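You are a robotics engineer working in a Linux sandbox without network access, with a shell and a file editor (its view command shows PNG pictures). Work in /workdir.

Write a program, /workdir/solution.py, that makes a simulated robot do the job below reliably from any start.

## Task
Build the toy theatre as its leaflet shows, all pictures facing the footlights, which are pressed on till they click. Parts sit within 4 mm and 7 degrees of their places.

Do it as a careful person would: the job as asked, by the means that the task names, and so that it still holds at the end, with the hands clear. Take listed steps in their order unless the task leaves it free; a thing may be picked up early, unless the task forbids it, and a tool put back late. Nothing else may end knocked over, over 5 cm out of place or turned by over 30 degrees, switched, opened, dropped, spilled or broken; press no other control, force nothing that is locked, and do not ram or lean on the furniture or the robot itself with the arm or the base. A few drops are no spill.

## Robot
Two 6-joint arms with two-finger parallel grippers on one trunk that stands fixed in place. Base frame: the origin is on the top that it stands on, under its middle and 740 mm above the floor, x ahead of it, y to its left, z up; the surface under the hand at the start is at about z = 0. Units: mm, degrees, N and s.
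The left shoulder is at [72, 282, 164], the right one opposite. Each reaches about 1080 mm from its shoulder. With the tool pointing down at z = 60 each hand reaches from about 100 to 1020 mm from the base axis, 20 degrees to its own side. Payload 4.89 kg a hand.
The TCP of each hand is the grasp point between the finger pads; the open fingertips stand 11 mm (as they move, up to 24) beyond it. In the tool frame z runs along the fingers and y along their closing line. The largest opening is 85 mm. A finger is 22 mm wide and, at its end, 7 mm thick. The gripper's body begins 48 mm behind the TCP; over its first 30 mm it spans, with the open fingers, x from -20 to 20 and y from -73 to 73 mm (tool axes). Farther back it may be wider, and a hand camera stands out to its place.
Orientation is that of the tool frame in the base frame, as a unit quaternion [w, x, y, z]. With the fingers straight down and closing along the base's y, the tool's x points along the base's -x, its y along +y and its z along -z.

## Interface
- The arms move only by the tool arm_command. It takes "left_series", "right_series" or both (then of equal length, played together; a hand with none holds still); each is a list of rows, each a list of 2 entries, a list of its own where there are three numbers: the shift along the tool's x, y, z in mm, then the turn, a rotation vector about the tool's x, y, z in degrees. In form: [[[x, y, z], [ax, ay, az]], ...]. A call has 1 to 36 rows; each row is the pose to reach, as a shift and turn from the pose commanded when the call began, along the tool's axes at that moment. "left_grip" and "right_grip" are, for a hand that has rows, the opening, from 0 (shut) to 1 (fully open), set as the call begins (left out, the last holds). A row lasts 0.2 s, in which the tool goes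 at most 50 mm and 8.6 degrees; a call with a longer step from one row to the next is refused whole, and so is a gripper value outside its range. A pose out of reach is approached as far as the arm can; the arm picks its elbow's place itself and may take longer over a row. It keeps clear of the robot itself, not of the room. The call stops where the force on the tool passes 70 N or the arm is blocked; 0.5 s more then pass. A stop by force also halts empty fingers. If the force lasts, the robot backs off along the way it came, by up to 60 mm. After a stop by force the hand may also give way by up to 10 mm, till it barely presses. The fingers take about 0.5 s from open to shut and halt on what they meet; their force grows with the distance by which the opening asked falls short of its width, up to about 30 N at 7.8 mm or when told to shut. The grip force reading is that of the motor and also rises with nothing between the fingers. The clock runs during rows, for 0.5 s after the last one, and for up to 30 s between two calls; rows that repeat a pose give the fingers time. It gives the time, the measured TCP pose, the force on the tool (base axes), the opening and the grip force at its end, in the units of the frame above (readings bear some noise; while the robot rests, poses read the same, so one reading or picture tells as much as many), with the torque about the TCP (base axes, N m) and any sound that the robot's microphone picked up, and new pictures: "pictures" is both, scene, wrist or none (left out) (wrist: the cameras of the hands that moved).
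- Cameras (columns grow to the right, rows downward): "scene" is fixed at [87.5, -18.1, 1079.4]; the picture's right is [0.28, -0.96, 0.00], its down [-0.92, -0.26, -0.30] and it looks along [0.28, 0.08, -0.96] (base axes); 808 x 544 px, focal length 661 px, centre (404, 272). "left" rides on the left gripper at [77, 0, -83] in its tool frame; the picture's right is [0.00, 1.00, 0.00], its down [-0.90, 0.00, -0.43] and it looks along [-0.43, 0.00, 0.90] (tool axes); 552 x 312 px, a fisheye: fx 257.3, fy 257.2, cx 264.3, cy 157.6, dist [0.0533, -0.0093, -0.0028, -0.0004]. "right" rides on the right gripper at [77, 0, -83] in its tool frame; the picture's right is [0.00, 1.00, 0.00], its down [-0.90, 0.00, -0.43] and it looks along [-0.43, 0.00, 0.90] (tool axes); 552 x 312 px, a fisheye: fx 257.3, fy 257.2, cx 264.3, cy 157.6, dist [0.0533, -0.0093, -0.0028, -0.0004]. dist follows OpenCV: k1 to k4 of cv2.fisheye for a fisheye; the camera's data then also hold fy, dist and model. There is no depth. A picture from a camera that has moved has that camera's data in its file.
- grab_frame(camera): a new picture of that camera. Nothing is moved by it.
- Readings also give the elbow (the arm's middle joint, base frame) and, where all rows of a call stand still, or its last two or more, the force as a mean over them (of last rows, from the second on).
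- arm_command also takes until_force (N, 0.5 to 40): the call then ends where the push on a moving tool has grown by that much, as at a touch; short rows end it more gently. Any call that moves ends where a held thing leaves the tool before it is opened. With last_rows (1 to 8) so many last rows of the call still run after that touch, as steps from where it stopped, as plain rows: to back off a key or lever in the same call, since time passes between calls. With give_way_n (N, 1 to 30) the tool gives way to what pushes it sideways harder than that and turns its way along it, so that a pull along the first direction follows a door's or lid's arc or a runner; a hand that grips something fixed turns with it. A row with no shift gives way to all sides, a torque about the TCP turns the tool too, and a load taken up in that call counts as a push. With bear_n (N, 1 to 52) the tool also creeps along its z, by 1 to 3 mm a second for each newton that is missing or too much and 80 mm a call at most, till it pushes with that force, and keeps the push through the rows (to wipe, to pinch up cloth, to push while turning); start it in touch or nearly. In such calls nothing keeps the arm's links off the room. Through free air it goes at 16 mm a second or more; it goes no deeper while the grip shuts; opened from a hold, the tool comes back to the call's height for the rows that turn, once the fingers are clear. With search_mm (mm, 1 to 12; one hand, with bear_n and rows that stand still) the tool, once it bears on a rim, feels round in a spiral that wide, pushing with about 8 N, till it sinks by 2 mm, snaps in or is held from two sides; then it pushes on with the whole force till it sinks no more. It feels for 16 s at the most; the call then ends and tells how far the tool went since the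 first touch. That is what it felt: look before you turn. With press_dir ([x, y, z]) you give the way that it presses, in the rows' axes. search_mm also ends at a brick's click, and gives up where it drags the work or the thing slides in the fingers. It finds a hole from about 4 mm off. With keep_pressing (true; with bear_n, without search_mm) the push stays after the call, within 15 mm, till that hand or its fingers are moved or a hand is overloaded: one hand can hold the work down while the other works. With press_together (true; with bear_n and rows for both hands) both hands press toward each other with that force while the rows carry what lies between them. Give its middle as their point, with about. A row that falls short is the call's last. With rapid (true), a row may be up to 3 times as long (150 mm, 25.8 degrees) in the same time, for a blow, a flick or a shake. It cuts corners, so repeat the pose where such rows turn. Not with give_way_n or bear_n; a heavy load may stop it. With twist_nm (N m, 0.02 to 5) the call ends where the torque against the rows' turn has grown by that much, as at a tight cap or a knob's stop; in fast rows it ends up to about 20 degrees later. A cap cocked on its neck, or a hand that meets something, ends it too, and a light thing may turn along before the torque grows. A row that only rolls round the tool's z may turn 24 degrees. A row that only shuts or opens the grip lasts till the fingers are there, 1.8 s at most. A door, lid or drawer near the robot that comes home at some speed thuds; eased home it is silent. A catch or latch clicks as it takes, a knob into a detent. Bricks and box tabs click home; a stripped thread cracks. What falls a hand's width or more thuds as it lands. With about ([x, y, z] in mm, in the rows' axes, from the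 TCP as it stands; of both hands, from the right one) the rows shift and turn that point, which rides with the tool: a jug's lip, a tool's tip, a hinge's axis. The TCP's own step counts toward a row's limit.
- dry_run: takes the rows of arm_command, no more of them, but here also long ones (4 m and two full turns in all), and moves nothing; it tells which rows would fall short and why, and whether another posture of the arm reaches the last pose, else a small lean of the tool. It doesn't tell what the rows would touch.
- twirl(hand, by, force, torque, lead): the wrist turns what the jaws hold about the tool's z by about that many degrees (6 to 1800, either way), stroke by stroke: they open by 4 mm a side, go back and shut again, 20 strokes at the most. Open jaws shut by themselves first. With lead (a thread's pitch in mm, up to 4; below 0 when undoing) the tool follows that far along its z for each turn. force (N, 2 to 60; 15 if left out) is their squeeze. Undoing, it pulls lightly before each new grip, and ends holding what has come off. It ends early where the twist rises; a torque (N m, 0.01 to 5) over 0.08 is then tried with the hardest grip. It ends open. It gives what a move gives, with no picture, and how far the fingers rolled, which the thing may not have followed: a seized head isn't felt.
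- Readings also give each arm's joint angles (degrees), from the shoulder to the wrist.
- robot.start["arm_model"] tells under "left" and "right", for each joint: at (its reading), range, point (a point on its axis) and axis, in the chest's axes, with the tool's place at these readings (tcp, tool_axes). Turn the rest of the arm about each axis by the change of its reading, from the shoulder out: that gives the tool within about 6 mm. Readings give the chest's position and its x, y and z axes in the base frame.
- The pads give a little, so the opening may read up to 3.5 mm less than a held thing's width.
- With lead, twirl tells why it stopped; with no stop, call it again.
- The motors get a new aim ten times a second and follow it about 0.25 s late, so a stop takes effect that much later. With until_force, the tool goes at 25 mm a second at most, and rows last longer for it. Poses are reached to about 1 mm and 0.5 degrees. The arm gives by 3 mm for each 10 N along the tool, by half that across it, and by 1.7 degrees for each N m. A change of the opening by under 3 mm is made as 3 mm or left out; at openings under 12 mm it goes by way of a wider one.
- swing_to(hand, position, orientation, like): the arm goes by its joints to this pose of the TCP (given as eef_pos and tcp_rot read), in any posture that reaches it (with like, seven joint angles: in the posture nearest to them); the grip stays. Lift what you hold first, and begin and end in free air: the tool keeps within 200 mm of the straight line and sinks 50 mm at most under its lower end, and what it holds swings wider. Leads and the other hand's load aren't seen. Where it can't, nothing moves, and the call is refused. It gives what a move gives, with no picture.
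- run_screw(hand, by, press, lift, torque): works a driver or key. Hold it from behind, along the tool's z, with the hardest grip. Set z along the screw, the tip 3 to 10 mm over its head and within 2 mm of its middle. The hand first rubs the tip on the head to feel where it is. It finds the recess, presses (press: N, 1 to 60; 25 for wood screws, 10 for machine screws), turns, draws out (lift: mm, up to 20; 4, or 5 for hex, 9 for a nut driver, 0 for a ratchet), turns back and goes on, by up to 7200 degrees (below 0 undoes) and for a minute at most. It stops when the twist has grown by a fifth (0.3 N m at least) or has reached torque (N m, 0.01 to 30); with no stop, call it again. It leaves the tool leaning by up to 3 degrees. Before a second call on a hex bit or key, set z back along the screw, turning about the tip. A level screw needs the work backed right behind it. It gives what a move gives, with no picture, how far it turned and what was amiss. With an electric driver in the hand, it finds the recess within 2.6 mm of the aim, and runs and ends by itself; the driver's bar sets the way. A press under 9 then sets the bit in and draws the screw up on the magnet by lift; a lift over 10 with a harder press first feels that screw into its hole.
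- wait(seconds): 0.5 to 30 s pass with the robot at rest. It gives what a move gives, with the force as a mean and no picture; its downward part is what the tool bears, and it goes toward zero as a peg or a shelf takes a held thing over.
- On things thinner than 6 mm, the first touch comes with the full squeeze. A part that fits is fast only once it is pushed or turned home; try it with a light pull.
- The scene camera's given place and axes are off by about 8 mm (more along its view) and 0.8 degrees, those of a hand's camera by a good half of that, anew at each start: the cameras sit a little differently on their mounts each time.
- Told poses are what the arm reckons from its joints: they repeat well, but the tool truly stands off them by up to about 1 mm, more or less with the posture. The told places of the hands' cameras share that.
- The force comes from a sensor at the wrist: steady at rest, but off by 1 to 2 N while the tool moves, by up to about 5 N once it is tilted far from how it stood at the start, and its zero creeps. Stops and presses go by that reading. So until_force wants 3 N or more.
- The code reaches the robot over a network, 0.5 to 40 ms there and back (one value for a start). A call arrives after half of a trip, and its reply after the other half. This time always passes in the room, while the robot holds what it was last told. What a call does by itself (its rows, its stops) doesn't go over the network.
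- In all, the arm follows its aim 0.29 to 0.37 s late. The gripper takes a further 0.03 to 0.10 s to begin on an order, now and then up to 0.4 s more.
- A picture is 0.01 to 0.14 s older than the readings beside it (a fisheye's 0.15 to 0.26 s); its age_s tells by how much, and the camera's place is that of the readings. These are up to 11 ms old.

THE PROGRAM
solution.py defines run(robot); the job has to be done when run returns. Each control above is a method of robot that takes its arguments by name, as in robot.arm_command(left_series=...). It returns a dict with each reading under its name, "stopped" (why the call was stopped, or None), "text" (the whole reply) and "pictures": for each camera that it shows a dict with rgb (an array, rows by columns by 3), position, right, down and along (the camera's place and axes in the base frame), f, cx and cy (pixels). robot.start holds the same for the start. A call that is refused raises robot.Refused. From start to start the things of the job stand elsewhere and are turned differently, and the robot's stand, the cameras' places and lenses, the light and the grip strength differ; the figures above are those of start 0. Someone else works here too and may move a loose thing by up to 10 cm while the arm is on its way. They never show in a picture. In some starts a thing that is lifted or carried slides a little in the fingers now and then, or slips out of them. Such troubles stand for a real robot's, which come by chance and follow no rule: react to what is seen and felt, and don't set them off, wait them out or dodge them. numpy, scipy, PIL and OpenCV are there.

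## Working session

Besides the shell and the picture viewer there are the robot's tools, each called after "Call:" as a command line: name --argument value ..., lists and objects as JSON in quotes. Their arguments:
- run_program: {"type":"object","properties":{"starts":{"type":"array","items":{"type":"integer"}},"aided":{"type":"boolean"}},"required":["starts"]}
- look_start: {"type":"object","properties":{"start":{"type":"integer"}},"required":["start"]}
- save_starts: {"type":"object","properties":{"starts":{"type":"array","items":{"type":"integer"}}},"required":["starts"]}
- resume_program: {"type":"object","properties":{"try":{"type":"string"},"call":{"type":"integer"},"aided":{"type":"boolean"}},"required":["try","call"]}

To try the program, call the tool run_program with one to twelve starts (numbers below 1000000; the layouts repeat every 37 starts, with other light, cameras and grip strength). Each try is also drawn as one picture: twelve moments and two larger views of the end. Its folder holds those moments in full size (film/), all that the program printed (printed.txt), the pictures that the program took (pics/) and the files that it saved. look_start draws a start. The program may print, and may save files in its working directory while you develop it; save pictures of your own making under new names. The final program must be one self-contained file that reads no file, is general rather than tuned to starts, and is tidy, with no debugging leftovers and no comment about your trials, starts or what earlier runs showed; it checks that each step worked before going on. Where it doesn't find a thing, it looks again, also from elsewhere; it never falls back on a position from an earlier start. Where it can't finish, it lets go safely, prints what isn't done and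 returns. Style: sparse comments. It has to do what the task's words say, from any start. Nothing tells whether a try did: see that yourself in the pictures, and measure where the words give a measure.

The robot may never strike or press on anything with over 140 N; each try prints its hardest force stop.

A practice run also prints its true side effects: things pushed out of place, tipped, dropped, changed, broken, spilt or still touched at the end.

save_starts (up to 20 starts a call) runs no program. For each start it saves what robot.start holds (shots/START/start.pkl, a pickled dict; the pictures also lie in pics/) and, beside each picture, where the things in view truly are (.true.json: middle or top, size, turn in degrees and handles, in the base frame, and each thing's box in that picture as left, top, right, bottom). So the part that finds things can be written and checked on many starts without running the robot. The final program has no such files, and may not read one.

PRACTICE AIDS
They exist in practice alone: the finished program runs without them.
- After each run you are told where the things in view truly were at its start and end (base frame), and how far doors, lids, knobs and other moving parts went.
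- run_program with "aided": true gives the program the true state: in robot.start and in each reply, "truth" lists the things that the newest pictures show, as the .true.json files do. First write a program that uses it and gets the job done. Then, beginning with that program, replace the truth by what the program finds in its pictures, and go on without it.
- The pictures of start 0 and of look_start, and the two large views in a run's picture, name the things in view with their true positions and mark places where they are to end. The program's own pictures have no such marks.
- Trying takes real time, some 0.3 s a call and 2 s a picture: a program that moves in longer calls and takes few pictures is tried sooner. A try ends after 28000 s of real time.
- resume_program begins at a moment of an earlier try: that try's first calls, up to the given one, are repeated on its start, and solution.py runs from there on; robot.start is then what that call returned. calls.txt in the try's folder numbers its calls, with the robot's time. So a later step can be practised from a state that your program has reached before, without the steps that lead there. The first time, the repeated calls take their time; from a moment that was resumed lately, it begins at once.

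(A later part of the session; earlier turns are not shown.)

```bash
cd /workdir; cat src/a_geom.py src/b_arm.py
```

```text
import copy
import functools
import itertools
import math

import cv2
import numpy as np
from scipy import ndimage
from scipy.optimize import least_squares
from scipy.spatial.transform import Rotation

# ---------------------------------------------------------------- geometry
# Poses are 4x4 matrices, lengths mm, angles degrees.

X, Y, Z = np.eye(3)


def pose(R=None, p=(0, 0, 0)):
    T = np.eye(4)
    if R is not None:
        T[:3, :3] = R
    T[:3, 3] = p
    return T


def shift(x, y=None, z=None):
    return pose(None, x if y is None else (x, y, z))


def turn(axis, angle):
    x, y, z = axis
    K = np.array([[0, -z, y], [z, 0, -x], [-y, x, 0]], float)
    a = math.radians(angle)
    return pose(np.eye(3) + math.sin(a) * K + (1 - math.cos(a)) * K @ K)


def twist(v):
    """Pose from three shifts and a rotation vector."""
    a = math.sqrt(v[3] ** 2 + v[4] ** 2 + v[5] ** 2)
    T = turn(np.asarray(v[3:6]) / a, a) if a > 1e-12 else np.eye(4)
    T[:3, 3] = v[:3]
    return T


def untwist(T):
    return np.r_[T[:3, 3], Rotation.from_matrix(T[:3, :3]).as_rotvec(degrees=True)]


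def flat(x, y, yaw, z=0.0):
    return shift(x, y, z) @ turn(Z, yaw)


def inv(T):
    return pose(T[:3, :3].T, -T[:3, :3].T @ T[:3, 3])


def apply(T, P):
    return np.asarray(P, float) @ T[:3, :3].T + T[:3, 3]


def yaw_of(T):
    return math.degrees(math.atan2(T[1, 0], T[0, 0]))


def wrap(a):
    return (a + 180) % 360 - 180


def norm(v):
    return float(np.linalg.norm(v))


def unit(v):
    return np.asarray(v, float) / (np.linalg.norm(v, axis=-1, keepdims=True) + 1e-12)


def angle(u, v):
    return math.degrees(math.acos(np.clip(unit(u) @ unit(v), -1, 1)))


DOWN = turn(Y, 180)


def down(p, yaw=0.0, lean=0.0):
    """Tool pose with the fingers down; a positive lean lifts the camera's side."""
    return shift(p) @ turn(Z, yaw) @ DOWN @ turn(Y, lean)


class View:
    """One picture with its camera; the camera's corrections `mount` and `cast` are shared by all its pictures."""

    def __init__(self, picture, mount, cast, blockers=()):
        self.rgb = np.asarray(picture["rgb"], np.float32)
        self.h, self.w = self.rgb.shape[:2]
        U, _, Vt = np.linalg.svd(np.column_stack([picture[k] for k in ("right", "down", "along")]))
        self.told = pose(U @ Vt, picture["position"])
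        self.f = np.array([picture["f"], picture.get("fy", picture["f"])], float)
        self.c = np.array([picture["cx"], picture["cy"]], float) - 0.5
        self.dist = np.array(picture["dist"], float) if picture.get("model") == "fisheye" else None
        self.mount, self.cast, self.blockers = mount, cast, list(blockers)

    @property
    def T(self):
        return self.told @ twist(self.mount)

    def bend(self, th):
        k, t2 = self.dist, th * th
        return th * (1 + t2 * (k[0] + t2 * (k[1] + t2 * (k[2] + t2 * k[3]))))

    def project(self, P, T=None):
        T = self.T if T is None else T
        Q = (np.asarray(P, float) - T[:3, 3]) @ T[:3, :3]
        if self.dist is None:
            return Q[..., :2] / np.maximum(Q[..., 2:], 1e-3) * self.f + self.c
        r = np.hypot(Q[..., 0], Q[..., 1]) + 1e-9
        th = np.minimum(np.arctan2(r, Q[..., 2]), 1.5)
        return Q[..., :2] * (self.bend(th) / r)[..., None] * self.f + self.c

    def rays(self, uv):
        m = (np.asarray(uv, float) - self.c) / self.f
        r = np.linalg.norm(m, axis=-1) + 1e-9
        if self.dist is None:
            th = np.arctan(r)
        else:
            grid = np.linspace(0, 1.5, 600)
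            th = np.interp(r, self.bend(grid), grid)
        d = np.concatenate([m * (np.sin(th) / r)[..., None], np.cos(th)[..., None]], -1)
        return d @ self.T[:3, :3].T

    def on_level(self, uv, z):
        d, o = self.rays(uv), self.T[:3, 3]
        return o + d * ((z - o[2]) / np.minimum(d[..., 2], -1e-3))[..., None]

    def sample(self, uv, image=None):
        uv = np.asarray(uv, np.float32)
        grid = uv if uv.ndim == 3 else uv.reshape(1, -1, 2)
        image = self.rgb if image is None else image
        out = cv2.remap(image, np.ascontiguousarray(grid), None, cv2.INTER_LINEAR, borderMode=cv2.BORDER_REPLICATE)
        return out.reshape(uv.shape[:-1] + image.shape[2:])

    def colours(self, P=None):
        """Redness and blueness against the desk's colour, and the log of the blue light; at these points, or all over."""
        image = cv2.GaussianBlur(self.rgb, (0, 0), 0.6)
        light = np.log((image if P is None else self.sample(self.project(P), image)) + 3)
        return light[..., 0] - light[..., 1] - self.cast[0], light[..., 2] - light[..., 1] - self.cast[1], light[..., 2]


# ---------------------------------------------------------------- arms

MIRROR = np.diag([1.0, -1.0, 1.0, 1.0])
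SHOULDER_Z, UPPER, FORE, ASIDE, WRIST, TOOL = 164.0, 425.0, 392.0, 134.0, 100.0, 242.0
RADII = np.array([66.0, 62, 52, 58, 42, 44, 44, 42])
PLAY = np.array([0.6, 0.6, 0.7, 0.35, 0.35, 0.35])


class Blocked(Exception):
    """A step cannot go on as planned."""


class Missing(Blocked):
    """A search of the whole desk has shown no such part."""


class Lost(Blocked):
    """The held part has left the fingers."""

    def __init__(self, hand):
        super().__init__(f"it has slipped out of the {hand.name} hand")
        self.where = hand.T[:3, 3]


class Hand:
    """One arm: its readings, its kinematics and its basic moves."""

    def __init__(self, rig, name):
        self.rig, self.name = rig, name
        model = rig.last["arm_model"][name]
        self.flip = MIRROR if name == "left" else np.eye(4)
        self.base = np.array([*model["point"][0][:2], 0.0])
        self.limits = np.delete(np.array(model["range"], float), 2, 0) + [3, -3]
        self.mount, self.cast = np.zeros(6), np.array([-0.03, -0.04])
        self.aim = self.T
        self.unloaded = np.zeros(3)
        self.load, self.held = [], np.eye(4)

    def reading(self, key):
        return self.rig.last[f"{self.name}_{key}"]

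    @property
    def T(self):
        w, x, y, z = self.reading("tcp_rot")
        return pose(Rotation.from_quat([x, y, z, w]).as_matrix(), self.reading("eef_pos"))

    @property
    def q(self):
        return np.delete(np.array(self.reading("joint angles"), float), 2)

    @property
    def width(self):
        return float(self.reading("width"))

    @property
    def force(self):
        return np.array(self.rig.last.get(f"{self.name}_mean force", self.reading("wrist_force")), float)

    def frames(self, q):
        """Tool pose and the capsules (ends, radius) of the links."""
        a, b, c, d, e, f = np.radians(q)
        u, v = np.array([math.cos(a), math.sin(a), 0]), np.array([-math.sin(a), math.cos(a), 0])
        foot = apply(self.flip, self.base)
        top = foot + SHOULDER_Z * Z
        elbow = top + UPPER * (math.sin(b) * u + math.cos(b) * Z)
        wrist = elbow + FORE * (math.sin(b + c) * u + math.cos(b + c) * Z)
        phi = b + c - d
        w, n = math.cos(phi) * u - math.sin(phi) * Z, -math.sin(phi) * u - math.cos(phi) * Z
        z = n * math.sin(e) + v * math.cos(e)
        x = -w * math.cos(f) + np.cross(z, -w) * math.sin(f)
        knuckle = wrist + ASIDE * v
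        centre = knuckle + WRIST * w
        T = pose(np.column_stack([x, np.cross(z, x), z]), centre + TOOL * z)
        ends = np.array([[foot, top + 20 * Z], [top + 38 * v, top + 158 * v], [top + 138 * v, elbow + 138 * v],
                         [elbow + 27 * v, elbow + 147 * v], [elbow + 7 * v, wrist + 7 * v],
                         [wrist - 13 * v, wrist + 127 * v], [knuckle - 20 * w, centre], [centre - 20 * z, centre + 100 * z]])
        return self.flip @ T @ self.flip, apply(self.flip, ends)

    def fk(self, q):
        return self.frames(q)[0]

    def ik(self, T):
        """Joint angles with the elbow up and the wrist ahead of the forearm, or None."""
        T = self.flip @ T @ self.flip
        x, z = T[:3, 0], T[:3, 2]
        W = T[:3, 3] - TOOL * z - apply(self.flip, self.base) - SHOULDER_Z * Z
        r = math.hypot(W[0], W[1])
        if r < ASIDE + 8:
            return None
        a = math.atan2(W[1], W[0]) - math.asin(ASIDE / r)
        u, v = np.array([math.cos(a), math.sin(a), 0]), np.array([-math.sin(a), math.cos(a), 0])
        e = math.acos(np.clip(z @ v, -1, 1))
        phi = math.atan2(-z @ u, -z[2])
        w = math.cos(phi) * u - math.sin(phi) * Z
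        s, h = (W - WRIST * w) @ u, (W - WRIST * w)[2]
        k = (s * s + h * h - UPPER ** 2 - FORE ** 2) / (2 * UPPER * FORE)
        if not -1 < k < 0.985 or math.sin(e) < 0.25:
            return None
        c = math.acos(k)
        b = math.atan2(s, h) - math.atan2(FORE * math.sin(c), UPPER + FORE * k)
        q = np.degrees([a, b, c, b + c - phi, e, math.atan2(x @ np.cross(z, -w), -x @ w)])
        return q if np.all((q > self.limits[:, 0]) & (q < self.limits[:, 1])) else None

    def aside(self, T, up, out, ahead=0.0, wide=0.0):
        """The pose raised, moved away from the shoulder, moved ahead, and moved to this arm's side."""
        return shift(out * unit((T[:3, 3] - self.base) * (1, 1, 0)) + (ahead, wide * np.sign(self.base[1]), up)) @ T

    def play(self, poses, grip=None, look=False, rest=0, **options):
        """Go through the poses, one row each; `grip` is an opening in mm. Returns why it stopped, if it did."""
        poses = list(poses) + [poses[-1]] * (rest + 2 * look)
        if grip is not None:
            options[f"{self.name}_grip"] = float(np.clip(grip / 85, 0, 1))
        stopped = None
        while poses and not stopped:
            start, rows = self.aim, []
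            for T in poses[:36]:
                step = untwist(inv(start) @ T)
                if rows and norm(step[3:]) > 165:
                    break
                rows.append([step[:3].round(3).tolist(), step[3:].round(3).tolist()])
            way, poses = [start] + poses[:len(rows)], poses[len(rows):]
            if look and not poses:
                options["pictures"] = "wrist"
            stopped = self.rig.call("arm_command", **{f"{self.name}_series": rows}, **options)["stopped"]
            self.track(way, stopped, "bear_n" in options)
            if self.load and (self.width < 1.2 or "left the tool" in (stopped or "")):
                self.load = []
                raise Lost(self)
        return stopped

    def track(self, way, stopped, crept):
        """Keep count of the commanded pose, from which the next rows are reckoned."""
        T = self.T
        self.aim = way[-1]
        if stopped and "row's line" in stopped:
            self.aim = min((B for A, C in zip(way, way[1:]) for B in between(A, C, 0.2)),
                           key=lambda B: norm(B[:3, 3] - T[:3, 3]))
        off = untwist(inv(self.aim) @ T)
        if crept or (stopped and "row's line" not in stopped) or norm(off[:3]) > 6:
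            self.aim = T
        elif norm(self.force - self.unloaded) < 2.5:
            slack = np.clip(off, -PLAY, PLAY)
            self.aim = self.aim @ twist(off - 0.85 * slack)

    def line(self, goal, step=40.0, **options):
        return self.play(between(self.aim, goal, step), **options)

    def reach(self, goal, step=20.0, **options):
        """A straight move in free air, made good if it ends off the goal."""
        for _ in range(3):
            stopped = self.line(goal, step, **options)
            if stopped or np.all(np.abs(untwist(inv(goal) @ self.T)) < 1.2 * PLAY):
                break
        return stopped

    def grip(self, width):
        self.play([self.aim], grip=width, rest=3)

    def view(self):
        picture = self.rig.last.get("pictures", {}).get(self.name)
        if picture is None:
            picture = self.rig.call("grab_frame", camera=self.name)["pictures"][self.name]
        return View(picture, self.mount, self.cast, self.bulk(False) + self.rig.other(self).bulk())

    def bulk(self, camera=True):
        """The arm and its load as boxes that block a view."""
        out = moved(self.T, gripper_boxes(self.width, camera) + self.load)
        for (a, b), r in zip(self.frames(self.q)[1], RADII):
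            z = unit(b - a)
            x = unit(np.cross(z, (0.3, 0.9, 0.1)))
            out.append((pose(np.column_stack([x, np.cross(z, x), z]), (a + b) / 2), np.array([r, r, norm(b - a) / 2 + 10])))
        return out


def between(A, B, step=40.0):
    """Poses on the straight way from A to B, without A."""
    d = untwist(inv(A) @ B)
    n = max(1, math.ceil(max(norm(d[:3]) / step, norm(d[3:]) / min(7.5, step))))
    return [A @ twist(d * i / n) for i in range(1, n + 1)]


class Rig:
    """The robot with its latest readings."""

    def __init__(self, robot):
        self.robot, self.last, self.snaps = robot, dict(robot.start), 0
        self.left, self.right = Hand(self, "left"), Hand(self, "right")

    def call(self, name, **arguments):
        reply = getattr(self.robot, name)(**arguments)
        if name == "grab_frame":
            self.last["pictures"] = {**self.last.get("pictures", {}), **reply["pictures"]}
        elif name != "dry_run":
            self.last = {"arm_model": self.last["arm_model"], **reply}
            self.snaps += any("heard" in line and ("snap" in line or "click" in line) for line in reply["text"].splitlines())
        return reply

    def other(self, hand):
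        return self.right if hand is self.left else self.left
```

```bash
cd /workdir; cat src/c_fit.py src/d_kit.py src/i_grasp.py
```

```text
# ---------------------------------------------------------------- boxes and edges

def box(lo, hi, T=None):
    """A box as its middle's pose and its half sizes."""
    lo, hi = np.array(lo, float), np.array(hi, float)
    middle = shift((lo + hi) / 2)
    return (middle if T is None else T @ middle), np.abs(hi - lo) / 2


def moved(T, boxes):
    return [(T @ B, half) for B, half in boxes]


def hidden(origin, P, boxes, grow=0.0):
    """Which points have one of the boxes between them and the origin."""
    out = np.zeros(len(P), bool)
    for B, half in boxes:
        o = (origin - B[:3, 3]) @ B[:3, :3]
        d = (P - origin) @ B[:3, :3]
        d[np.abs(d) < 1e-9] = 1e-9
        a, b = (-half - grow - o) / d, (half + grow - o) / d
        near, far = np.minimum(a, b).max(1), np.maximum(a, b).min(1)
        out |= (near < far) & (near > 0) & (near < 1)
    return out


def distance(P, boxes):
    """Signed distance of each point from the nearest box."""
    out = np.full(len(P), 1e4)
    for B, half in boxes:
        d = np.abs((P - B[:3, 3]) @ B[:3, :3]) - half
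        out = np.minimum(out, np.linalg.norm(np.maximum(d, 0), axis=1) + np.minimum(d.max(1), 0))
    return out


def tip_z(width):
    """How far the fingertips stand beyond the TCP."""
    return math.sqrt(57.5 ** 2 - (width / 2 - 5.7) ** 2) - 33.0


def gripper_boxes(width, camera=True):
    t, w = tip_z(width), width / 2
    out = [box((-38, -38, -142), (38, 38, -78)), box((-20, -62, -90), (20, 62, -55))]
    for s in (1, -1):
        out += [box((-11, s * w, t - 38), (11, s * (w + 7.5), t)),
                box((-9, s * w, t - 38), (9, s * (w + 12), t - 8)),
                box((-20, s * (w + 1), t - 62), (20, s * (w + 15), t - 38)),
                box((-14, s * (w + 1), t - 62), (14, s * (w + 32), t - 42)),
                box((-20, s * 4, -70), (20, s * (w + 28), t - 56))]
    if camera:
        out.append(box((30, -24, -122), (104, 24, -68)))
    return out


def edges(corners, spacing=2.5, closed=True, margin=1.2, sign=0):
    """Rows of point, tangent and sign along a polygon; sign 1 says that the right-hand side is the darker."""
    corners = np.asarray(corners, float)
    rows = []
    for a, b in zip(corners, np.roll(corners, -1, 0) if closed else corners[1:]):
        length = norm(b - a)
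        if length > 2 * margin:
            n = max(1, round((length - 2 * margin) / spacing))
            s = margin + (np.arange(n) + 0.5) * (length - 2 * margin) / n
            rows += [np.r_[a + k * (b - a) / length, (b - a) / length, sign] for k in s]
    return np.array(rows)


def carried(T, rows):
    return np.column_stack([apply(T, rows[:, :3]), rows[:, 3:6] @ T[:3, :3].T, rows[:, 6]])


def rectangle(x, y, dx, dy, z):
    return [(x - dx, y - dy, z), (x + dx, y - dy, z), (x + dx, y + dy, z), (x - dx, y + dy, z)]


def in_picture(view, uv, border=3):
    return ((uv[:, 0] > border) & (uv[:, 0] < view.w - 1 - border) & (uv[:, 1] > border) & (uv[:, 1] < view.h - 1 - border)
            & (np.linalg.norm((uv - view.c) / view.f, axis=1) < 1.0))


def seen(view, P, blockers=(), grow=1.5):
    """Which points the picture shows."""
    origin = view.T[:3, 3]
    return in_picture(view, view.project(P)) & ~hidden(origin, P, view.blockers, 2.5) & ~hidden(origin, P, blockers, grow)


def trace(view, camera, T, rows, reach):
    """The picture's edge nearest to each model edge: its pixel, its normal and its strength."""
    P = apply(T, rows[:, :3])
    uv = view.project(P, camera)
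    along = unit(view.project(P + 0.5 * rows[:, 3:6] @ T[:3, :3].T, camera) - uv)
    normal = np.column_stack([-along[:, 1], along[:, 0]])
    s = np.arange(-reach - 1.5, reach + 1.51, 0.5)
    grid = uv[:, None] + s[None, :, None] * normal[:, None]
    profile = sum(view.sample(grid + k * along[:, None]) for k in (-1.0, 0.0, 1.0)) / 3
    change = profile[:, 3:] - profile[:, :-3]
    s = (s[3:] + s[:-3]) / 2
    level = profile.mean((1, 2))[:, None] + 25
    signed = -change.mean(2) * rows[:, 6:7] * math.sqrt(3)
    power = np.where(rows[:, 6:7] == 0, np.linalg.norm(change, axis=2), signed) / level
    mid = power[:, 1:-1]
    peak = (mid >= power[:, :-2]) & (mid >= power[:, 2:]) & (mid > 0)
    score = np.where(peak, np.minimum(mid, 0.6) * np.exp(-0.5 * (s[1:-1] / (0.7 * reach)) ** 2), -1)
    k, i = score.argmax(1) + 1, np.arange(len(uv))
    a, b, c = power[i, k - 1], power[i, k], power[i, k + 1]
    offset = s[k] + 0.5 * np.clip(0.5 * (a - c) / np.minimum(a - 2 * b + c, -1e-9), -1, 1)
    return uv + offset[:, None] * normal, normal, np.where(score.max(1) > 0, b, 0.0)


def fit_edges(scene, sigma, reaches=(8, 4, 2.5, 2), x=None):
    """Fit the parameters of scene(x) -> [(view, camera pose, thing's pose, edge rows)].

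    Returns them with the share of edge points that the pictures confirm."""
    sigma = np.asarray(sigma, float)
    x = np.zeros(len(sigma)) if x is None else np.array(x, float)
    share = 0.0
    for reach in reaches:
        found = [trace(*item, reach) if len(item[3]) else None for item in scene(x)]
        if all(f is None for f in found):
            break
        strength = np.concatenate([f[2] for f in found if f is not None])
        weight = np.clip((strength - 0.04) / 0.15, 0, 1)

        def misses(x):
            return np.concatenate([((view.project(apply(T, rows[:, :3]), camera) - f[0]) * f[1]).sum(1)
                                   for (view, camera, T, rows), f in zip(scene(x), found) if f is not None])

        for _ in range(3):
            r = misses(x)
            J = np.column_stack([(misses(x + d) - r) / 0.01 for d in 0.01 * np.eye(len(x))])
            w = weight / (1 + (r / (0.2 * reach)) ** 2) ** 1.5 / 0.6 ** 2
            x = x - np.linalg.solve(J.T @ (J * w[:, None]) + np.diag(sigma ** -2), J.T @ (w * r) + x / sigma ** 2)
        share = float(np.mean((np.abs(misses(x)) < 1.0) & (strength > 0.07)))
    return x, share


# ---------------------------------------------------------------- the kit
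# Each thing's own axes: x to the back, y to the left, z up; pictures face -x. A part's origin is under its foot.

DECK, BOARD, BLOCK, TAB, SEAT = 20.0, 9.0, 23.0, 14.0, 7.0
STUDS = [(-80, 40), (-80, -40)]
SOCKETS = [(-78, 98), (-78, -98)]
STUD, PILLAR_TOP, PEG_TOP, BEAM = 7.0, 118.0, 136.0, 8.0


class Flat:
    """A panel or figure: its outline (y, z) above the tab, its slots, and the height at which the fingertips take it."""

    def __init__(self, name, rack, stored, slot, tab, grasp, outline):
        self.name, self.rack, self.stored, self.slot, self.tab, self.grasp = name, rack, stored, slot, tab, grasp
        self.outline = np.array(outline, float)
        lo, hi = self.outline.min(0), self.outline.max(0)
        self.height = hi[1]
        self.boxes = [box((-1.5, lo[0], TAB), (1.5, hi[0], hi[1])), box((-1.5, -tab, 0), (1.5, tab, TAB))]

    def rows(self, view, T):
        """Edges of the face that is turned to the camera."""
        x = math.copysign(1.5, apply(inv(T), view.T[:3, 3])[0])
        tab = [(self.tab, TAB), (self.tab, 0), (-self.tab, 0), (-self.tab, TAB)]
        return np.vstack([edges([(x, y, z) for y, z in self.outline], 2.0),
                          edges([(x, y, z) for y, z in tab], 2.0, closed=False)])


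def skyline(heights):
    return [(-84, TAB), (84, TAB)] + list(zip(np.linspace(84, -84, len(heights)), heights))


FLATS = {part.name: part for part in [
    Flat("waves", "panels", (-105, -60), (-52, 0), 50, 16.5, skyline([30, 36] * 5 + [30])),
    Flat("houses", "panels", (-35, -60), (14, 0), 50, 22, skyline([50, 62, 50, 64, 50, 62, 50, 64, 50, 62, 50])),
    Flat("hills", "panels", (35, -60), (58, 0), 50, 42, skyline([78, 86, 88, 80, 74, 76, 86, 90, 84])),
    Flat("sky", "panels", (105, -60), (80, 0), 50, 78, skyline([106, 111.3, 115, 117.3, 118, 117.3, 115, 111.3, 106])),
    Flat("whale", "figures", (25, 80), (-30, -26), 11, 18,
         [(-16, 14), (22, 14), (27, 30), (24, 44), (14, 50), (0, 48), (-12, 42), (-13, 54), (-26, 56)]),
    Flat("boat", "figures", (25, -20), (-30, 40), 11, 25, [(-14, 14), (14, 14), (25, 38), (0, 70), (-25, 38)]),
    Flat("lighthouse", "figures", (95, 40), (-8, -64), 11, 54, [(-15, 14), (15, 14), (8, 88), (0, 98), (-8, 88)]),
    Flat("clock tower", "figures", (95, 110), (36, 5), 11, 62, [(-12, 14), (12, 14), (12, 84), (0, 102), (-12, 84)]),
    Flat("fir tree", "figures", (95, -30), (36, 60), 11, 58,
         [(-12, 14), (12, 14), (4, 26), (4, 49), (18, 49), (0, 100), (-18, 49), (-4, 49), (-4, 26)])]}


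def rings(profile, count=28):
    a = np.linspace(0, 2 * np.pi, count, endpoint=False)
    return np.array([(r * c, r * s, z) for r, z in profile for c, s in zip(np.cos(a), np.sin(a))])


def corners(lo, hi):
    return np.array(list(itertools.product(*zip(lo, hi))), float)


class Solid:
    """A part made of convex pieces, known by its outline and its marks; the pads bear on it at the heights `waist`."""

    def __init__(self, name, pieces, waist=(), marks=()):
        self.name, self.pieces, self.waist, self.marks = name, pieces, waist, list(marks)
        self.boxes = [box(piece.min(0), piece.max(0)) for piece in pieces]
        self.points = np.vstack(pieces)
        self.height = self.points[:, 2].max()

    def hulls(self, view, T):
        shown = [view.project(apply(T, piece)).astype(np.float32) for piece in self.pieces]
        order = [cv2.convexHull(uv, returnPoints=False).ravel() for uv in shown]
        return [(piece[k], uv[k]) for piece, uv, k in zip(self.pieces, shown, order)]

    def rows(self, view, T):
        hulls, out = self.hulls(view, T), list(self.marks)
        for i, (P, _) in enumerate(hulls):
            rows = edges(P, 1.5, margin=0.1)
            for j, (_, other) in enumerate(hulls):
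                if j != i and len(rows):
                    rows = rows[[cv2.pointPolygonTest(other, (float(u), float(v)), True) < -0.7
                                 for u, v in view.project(apply(T, rows[:, :3]))]]
            out.append(rows.reshape(-1, 7))
        return np.vstack(out)


FOOTLIGHT = Solid("footlight", [rings([(8, 0), (8, 9), (6.9, 13.6), (3.7, 17)])], (2.5, 4.5, 6.5, 8.5))
FINIAL = Solid("finial", [rings([(7.9, 0), (7.9, 12), (5.8, 15)]), rings([(5.8, 15), (8.4, 21.3), (6.5, 26), (1, 31)])], (6, 10, 21, 21))
KNOBS = (FOOTLIGHT, FINIAL)
PILLAR = Solid("pillar", [corners((-6, -6, 0), (6, 6, TAB)), corners((-8.7, -8.7, TAB), (8.7, 8.7, PILLAR_TOP)),
                          rings([(3.8, PILLAR_TOP), (3.8, PEG_TOP - 3), (2.5, PEG_TOP)], 16)])
PILLAR_MIDDLE = shift(0, 0, (TAB + PILLAR_TOP) / 2)
STORED = {**{name: (part, part.rack, part.stored) for name, part in FLATS.items()},
          "pillar 1": (PILLAR, "figures", (25, -115)), "pillar 2": (PILLAR, "figures", (95, -115))}
CREST = [(78.5, BEAM), (78.5, 21), (41, 35), (0, 42), (-41, 35), (-78.5, 21), (-78.5, BEAM)]
HEADER = Solid("header", [corners((-11, -110, 0), (11, 110, BEAM)),
                          np.array([(x, y, z) for x in (-2, 2) for y, z in CREST], float)],
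               marks=[edges(rings([(4.5, BEAM)], 16) + y * Y, 1.5, margin=0.1) for _, y in SOCKETS])
PARTS = {**{name: part for name, (part, _, _) in STORED.items()}, "header": HEADER}

HOLES = ([(*part.slot, 1.8, part.tab + 0.5) for part in FLATS.values()] + [(*p, 6.3, 6.3) for p in SOCKETS])
STAGE_ROWS = np.vstack([edges(rectangle(*hole, DECK), 3.0, sign=-1) for hole in HOLES]
                       + [edges(rectangle(0, 0, 98, 112, DECK), 4.0)])
STAGE_BOXES = [box((-98, -112, 0), (98, 112, DECK))] + [box((x - 3, y - 3, DECK), (x + 3, y + 3, DECK + 8)) for x, y in STUDS]
RACK_HOLES = {name: edges(rectangle(*place, *((6.3, 6.3) if part is PILLAR else (1.8, part.tab + 0.5)), BLOCK), 2.0, sign=-1)
              for name, (part, _, place) in STORED.items()}
BLOCKS = {"panels": (0, -60, 119, 64), "figures": (60, 0, 49, 137)}
RACK_BOXES = {name: [box((-140, -160, 0), (140, 160, BOARD)), box((x - dx, y - dy, BOARD), (x + dx, y + dy, BLOCK))]
              for name, (x, y, dx, dy) in BLOCKS.items()}


# ---------------------------------------------------------------- grasps

OPEN = 28.0
SAFE_TILT = {FOOTLIGHT: 28, FINIAL: 12}
CREST_SPOTS = [(y, 11 + abs(roll) / 4, roll) for roll in (0, 10, -10, 17, -17) for y in (0, 25, -25)]


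def blade_grasps(hand, spots):
    """Ways to take a part by its faces at these spots (y, z, roll).

    Each is the tool's pose in the part's axes before and after the fingers shut, which rights a rolled part."""
    options = itertools.product(spots, (0, 12, -12, 24, -24), (-90, 90) if hand.name == "left" else (90, -90))
    for (y, z, roll), lean, yaw in sorted(options, key=lambda o: abs(o[0][0]) / 2 + 1.5 * abs(o[0][2]) + o[1] ** 2 / 14):
        yield [shift(0, y, z + abs(lean) / 5) @ turn(Y, a) @ down((0, 0, 0), yaw, lean) @ shift(0, 0, -24) for a in (roll, 0)]


def pillar_grasps(aside):
    """The like for a pillar, whose four sides are the same: from its peg's end to fit it, or square across it to move it aside."""
    sides = range(0, 360, 90)
    heights, leans = ((66, 45, 87, 26, 106), (-90, 90)) if aside else ((80, 95, 66), (0, 15, -15, -30, -40, -50, -60, 30, 40, 50, 60))
    options = itertools.product(heights, leans, (-5, 0, 4) if aside else (0, 3, 6), (0, 15, -15, 30, -30))
    for z, lean, out, roll in sorted(options, key=lambda o: abs(o[0] - heights[0]) + abs(o[1]) / 2 + 5 * o[2] + abs(o[3])):
        if z > 70 or abs(lean) > 35:
            G = shift(0, 0, z) @ down((0, 0, 0), 0, lean) @ shift(0, 0, -24 - out)
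            for side, seat_side in itertools.product(sides, sides[:1] if aside else sides):
                yield turn(Z, side + roll) @ G, turn(Z, seat_side) @ G


def pinch(solid, T, yaw, lean, tip_over=0.0):
    """Tool pose on the part's waist, and by how much the pads cover that.

    The pads stay off the floor, also once the hand has tipped the part over by that angle."""
    R = down((0, 0, 0), yaw, lean)
    x, y, z = R[:3, :3].T
    P = apply(T, solid.points)
    waist = np.vstack([apply(T, np.outer(solid.waist, Z)) + k * np.cross(y, T[:3, 2]) for k in (-2, 2)])
    across = np.arange(-10, 10.1, 0.5)
    tips = waist.mean(0) + np.outer(across, x)
    tips += np.outer(np.min([(tips @ up - 11 * abs(up @ x) - (P @ up).min() - 1.3) / -(up @ z)
                             for up in (Z, apply(turn(y, -tip_over), Z))], 0), z)
    offsets = tips[:, None] - waist
    cover = np.minimum(np.minimum(11 - np.abs(offsets @ x), offsets @ z), 4).mean(1) - 0.02 * np.abs(across)
    return shift(tips[cover.argmax()] - tip_z(16) * z) @ R, float(cover.max())


def knob_grasps(solid, T):
    """Ways to take the part by its waist: cost, tool pose, opening, and the lean for setting it down (None: fit it at once)."""
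    axis, tilt = T[:3, 2], angle(T[:3, 2], Z)
    heading = math.degrees(math.atan2(axis[1], axis[0]))
    yaws = (heading, heading + 180) if 5 < tilt < 175 else range(0, 360, 15)
    options = []
    for yaw, lean in itertools.product(yaws, (0, -10, 10, -20, 20, -30, 30, 45, 60)):
        if tilt < 1 and lean == 0:
            G = pinch(solid, T, yaw, 0)[0]
            options += [(abs(x) / 4 - 5, G @ shift(x, 0, 0), OPEN, None) for x in (0, -4, 4)]
            continue
        signed = math.degrees(math.atan2(axis @ turn(Z, yaw)[:3, 0], axis[2]))
        choices = []
        for release in {lean, *range(-30, 66, 5)}:
            after = abs(wrap(signed + release - lean))
            if after <= SAFE_TILT[solid]:
                cost = 2 * after / SAFE_TILT[solid]
            elif tilt > 110 and 75 < after < 102:
                cost = 10 + abs(after - 90) / 10
            else:
                continue
            G, cover = pinch(solid, T, yaw, lean, release - lean)
            if cover > 1.2:
                choices.append((cost + 1.5 * (4 - cover) + (abs(lean) + abs(release)) / 60, G, OPEN, release))
        options += sorted(choices, key=lambda option: option[0])[:2]
    return sorted(options, key=lambda option: option[0])


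def rough_grasps(solid, T):
    """Ways to take the part from any side, only to move it into the open."""
    P = apply(T, solid.points)
    middle, floor = apply(T, (0, 0, solid.height / 2)), P[:, 2].min()
    options = []
    for yaw, lean, x, room in itertools.product(range(0, 360, 15), (0, 15, -15, 30, 45, 60), (0, -4, 4, -7, 7), (11, 6)):
        R = down((0, 0, 0), yaw, lean)
        span, askew = np.ptp(P @ R[:3, 1]), abs(T[:3, 2] @ R[:3, 1])
        tip = middle + x * R[:3, 0]
        tip += R[:3, 2] * (tip[2] - 11 * abs(R[2, 0]) - floor - 1.3) / -R[2, 2]
        if (tip - middle) @ R[:3, 2] > 2.5 and not (solid is FINIAL and 0.55 < askew < 0.95):
            cost = abs(lean) / 30 + abs(x) / 3 + 4 * min(askew, 0.3 + math.sqrt(1.001 - askew ** 2)) - room / 3
            options.append((cost, shift(tip - tip_z(span) * R[:3, 2]) @ R, round(span + room), lean))
    return sorted(options, key=lambda option: option[0])
```

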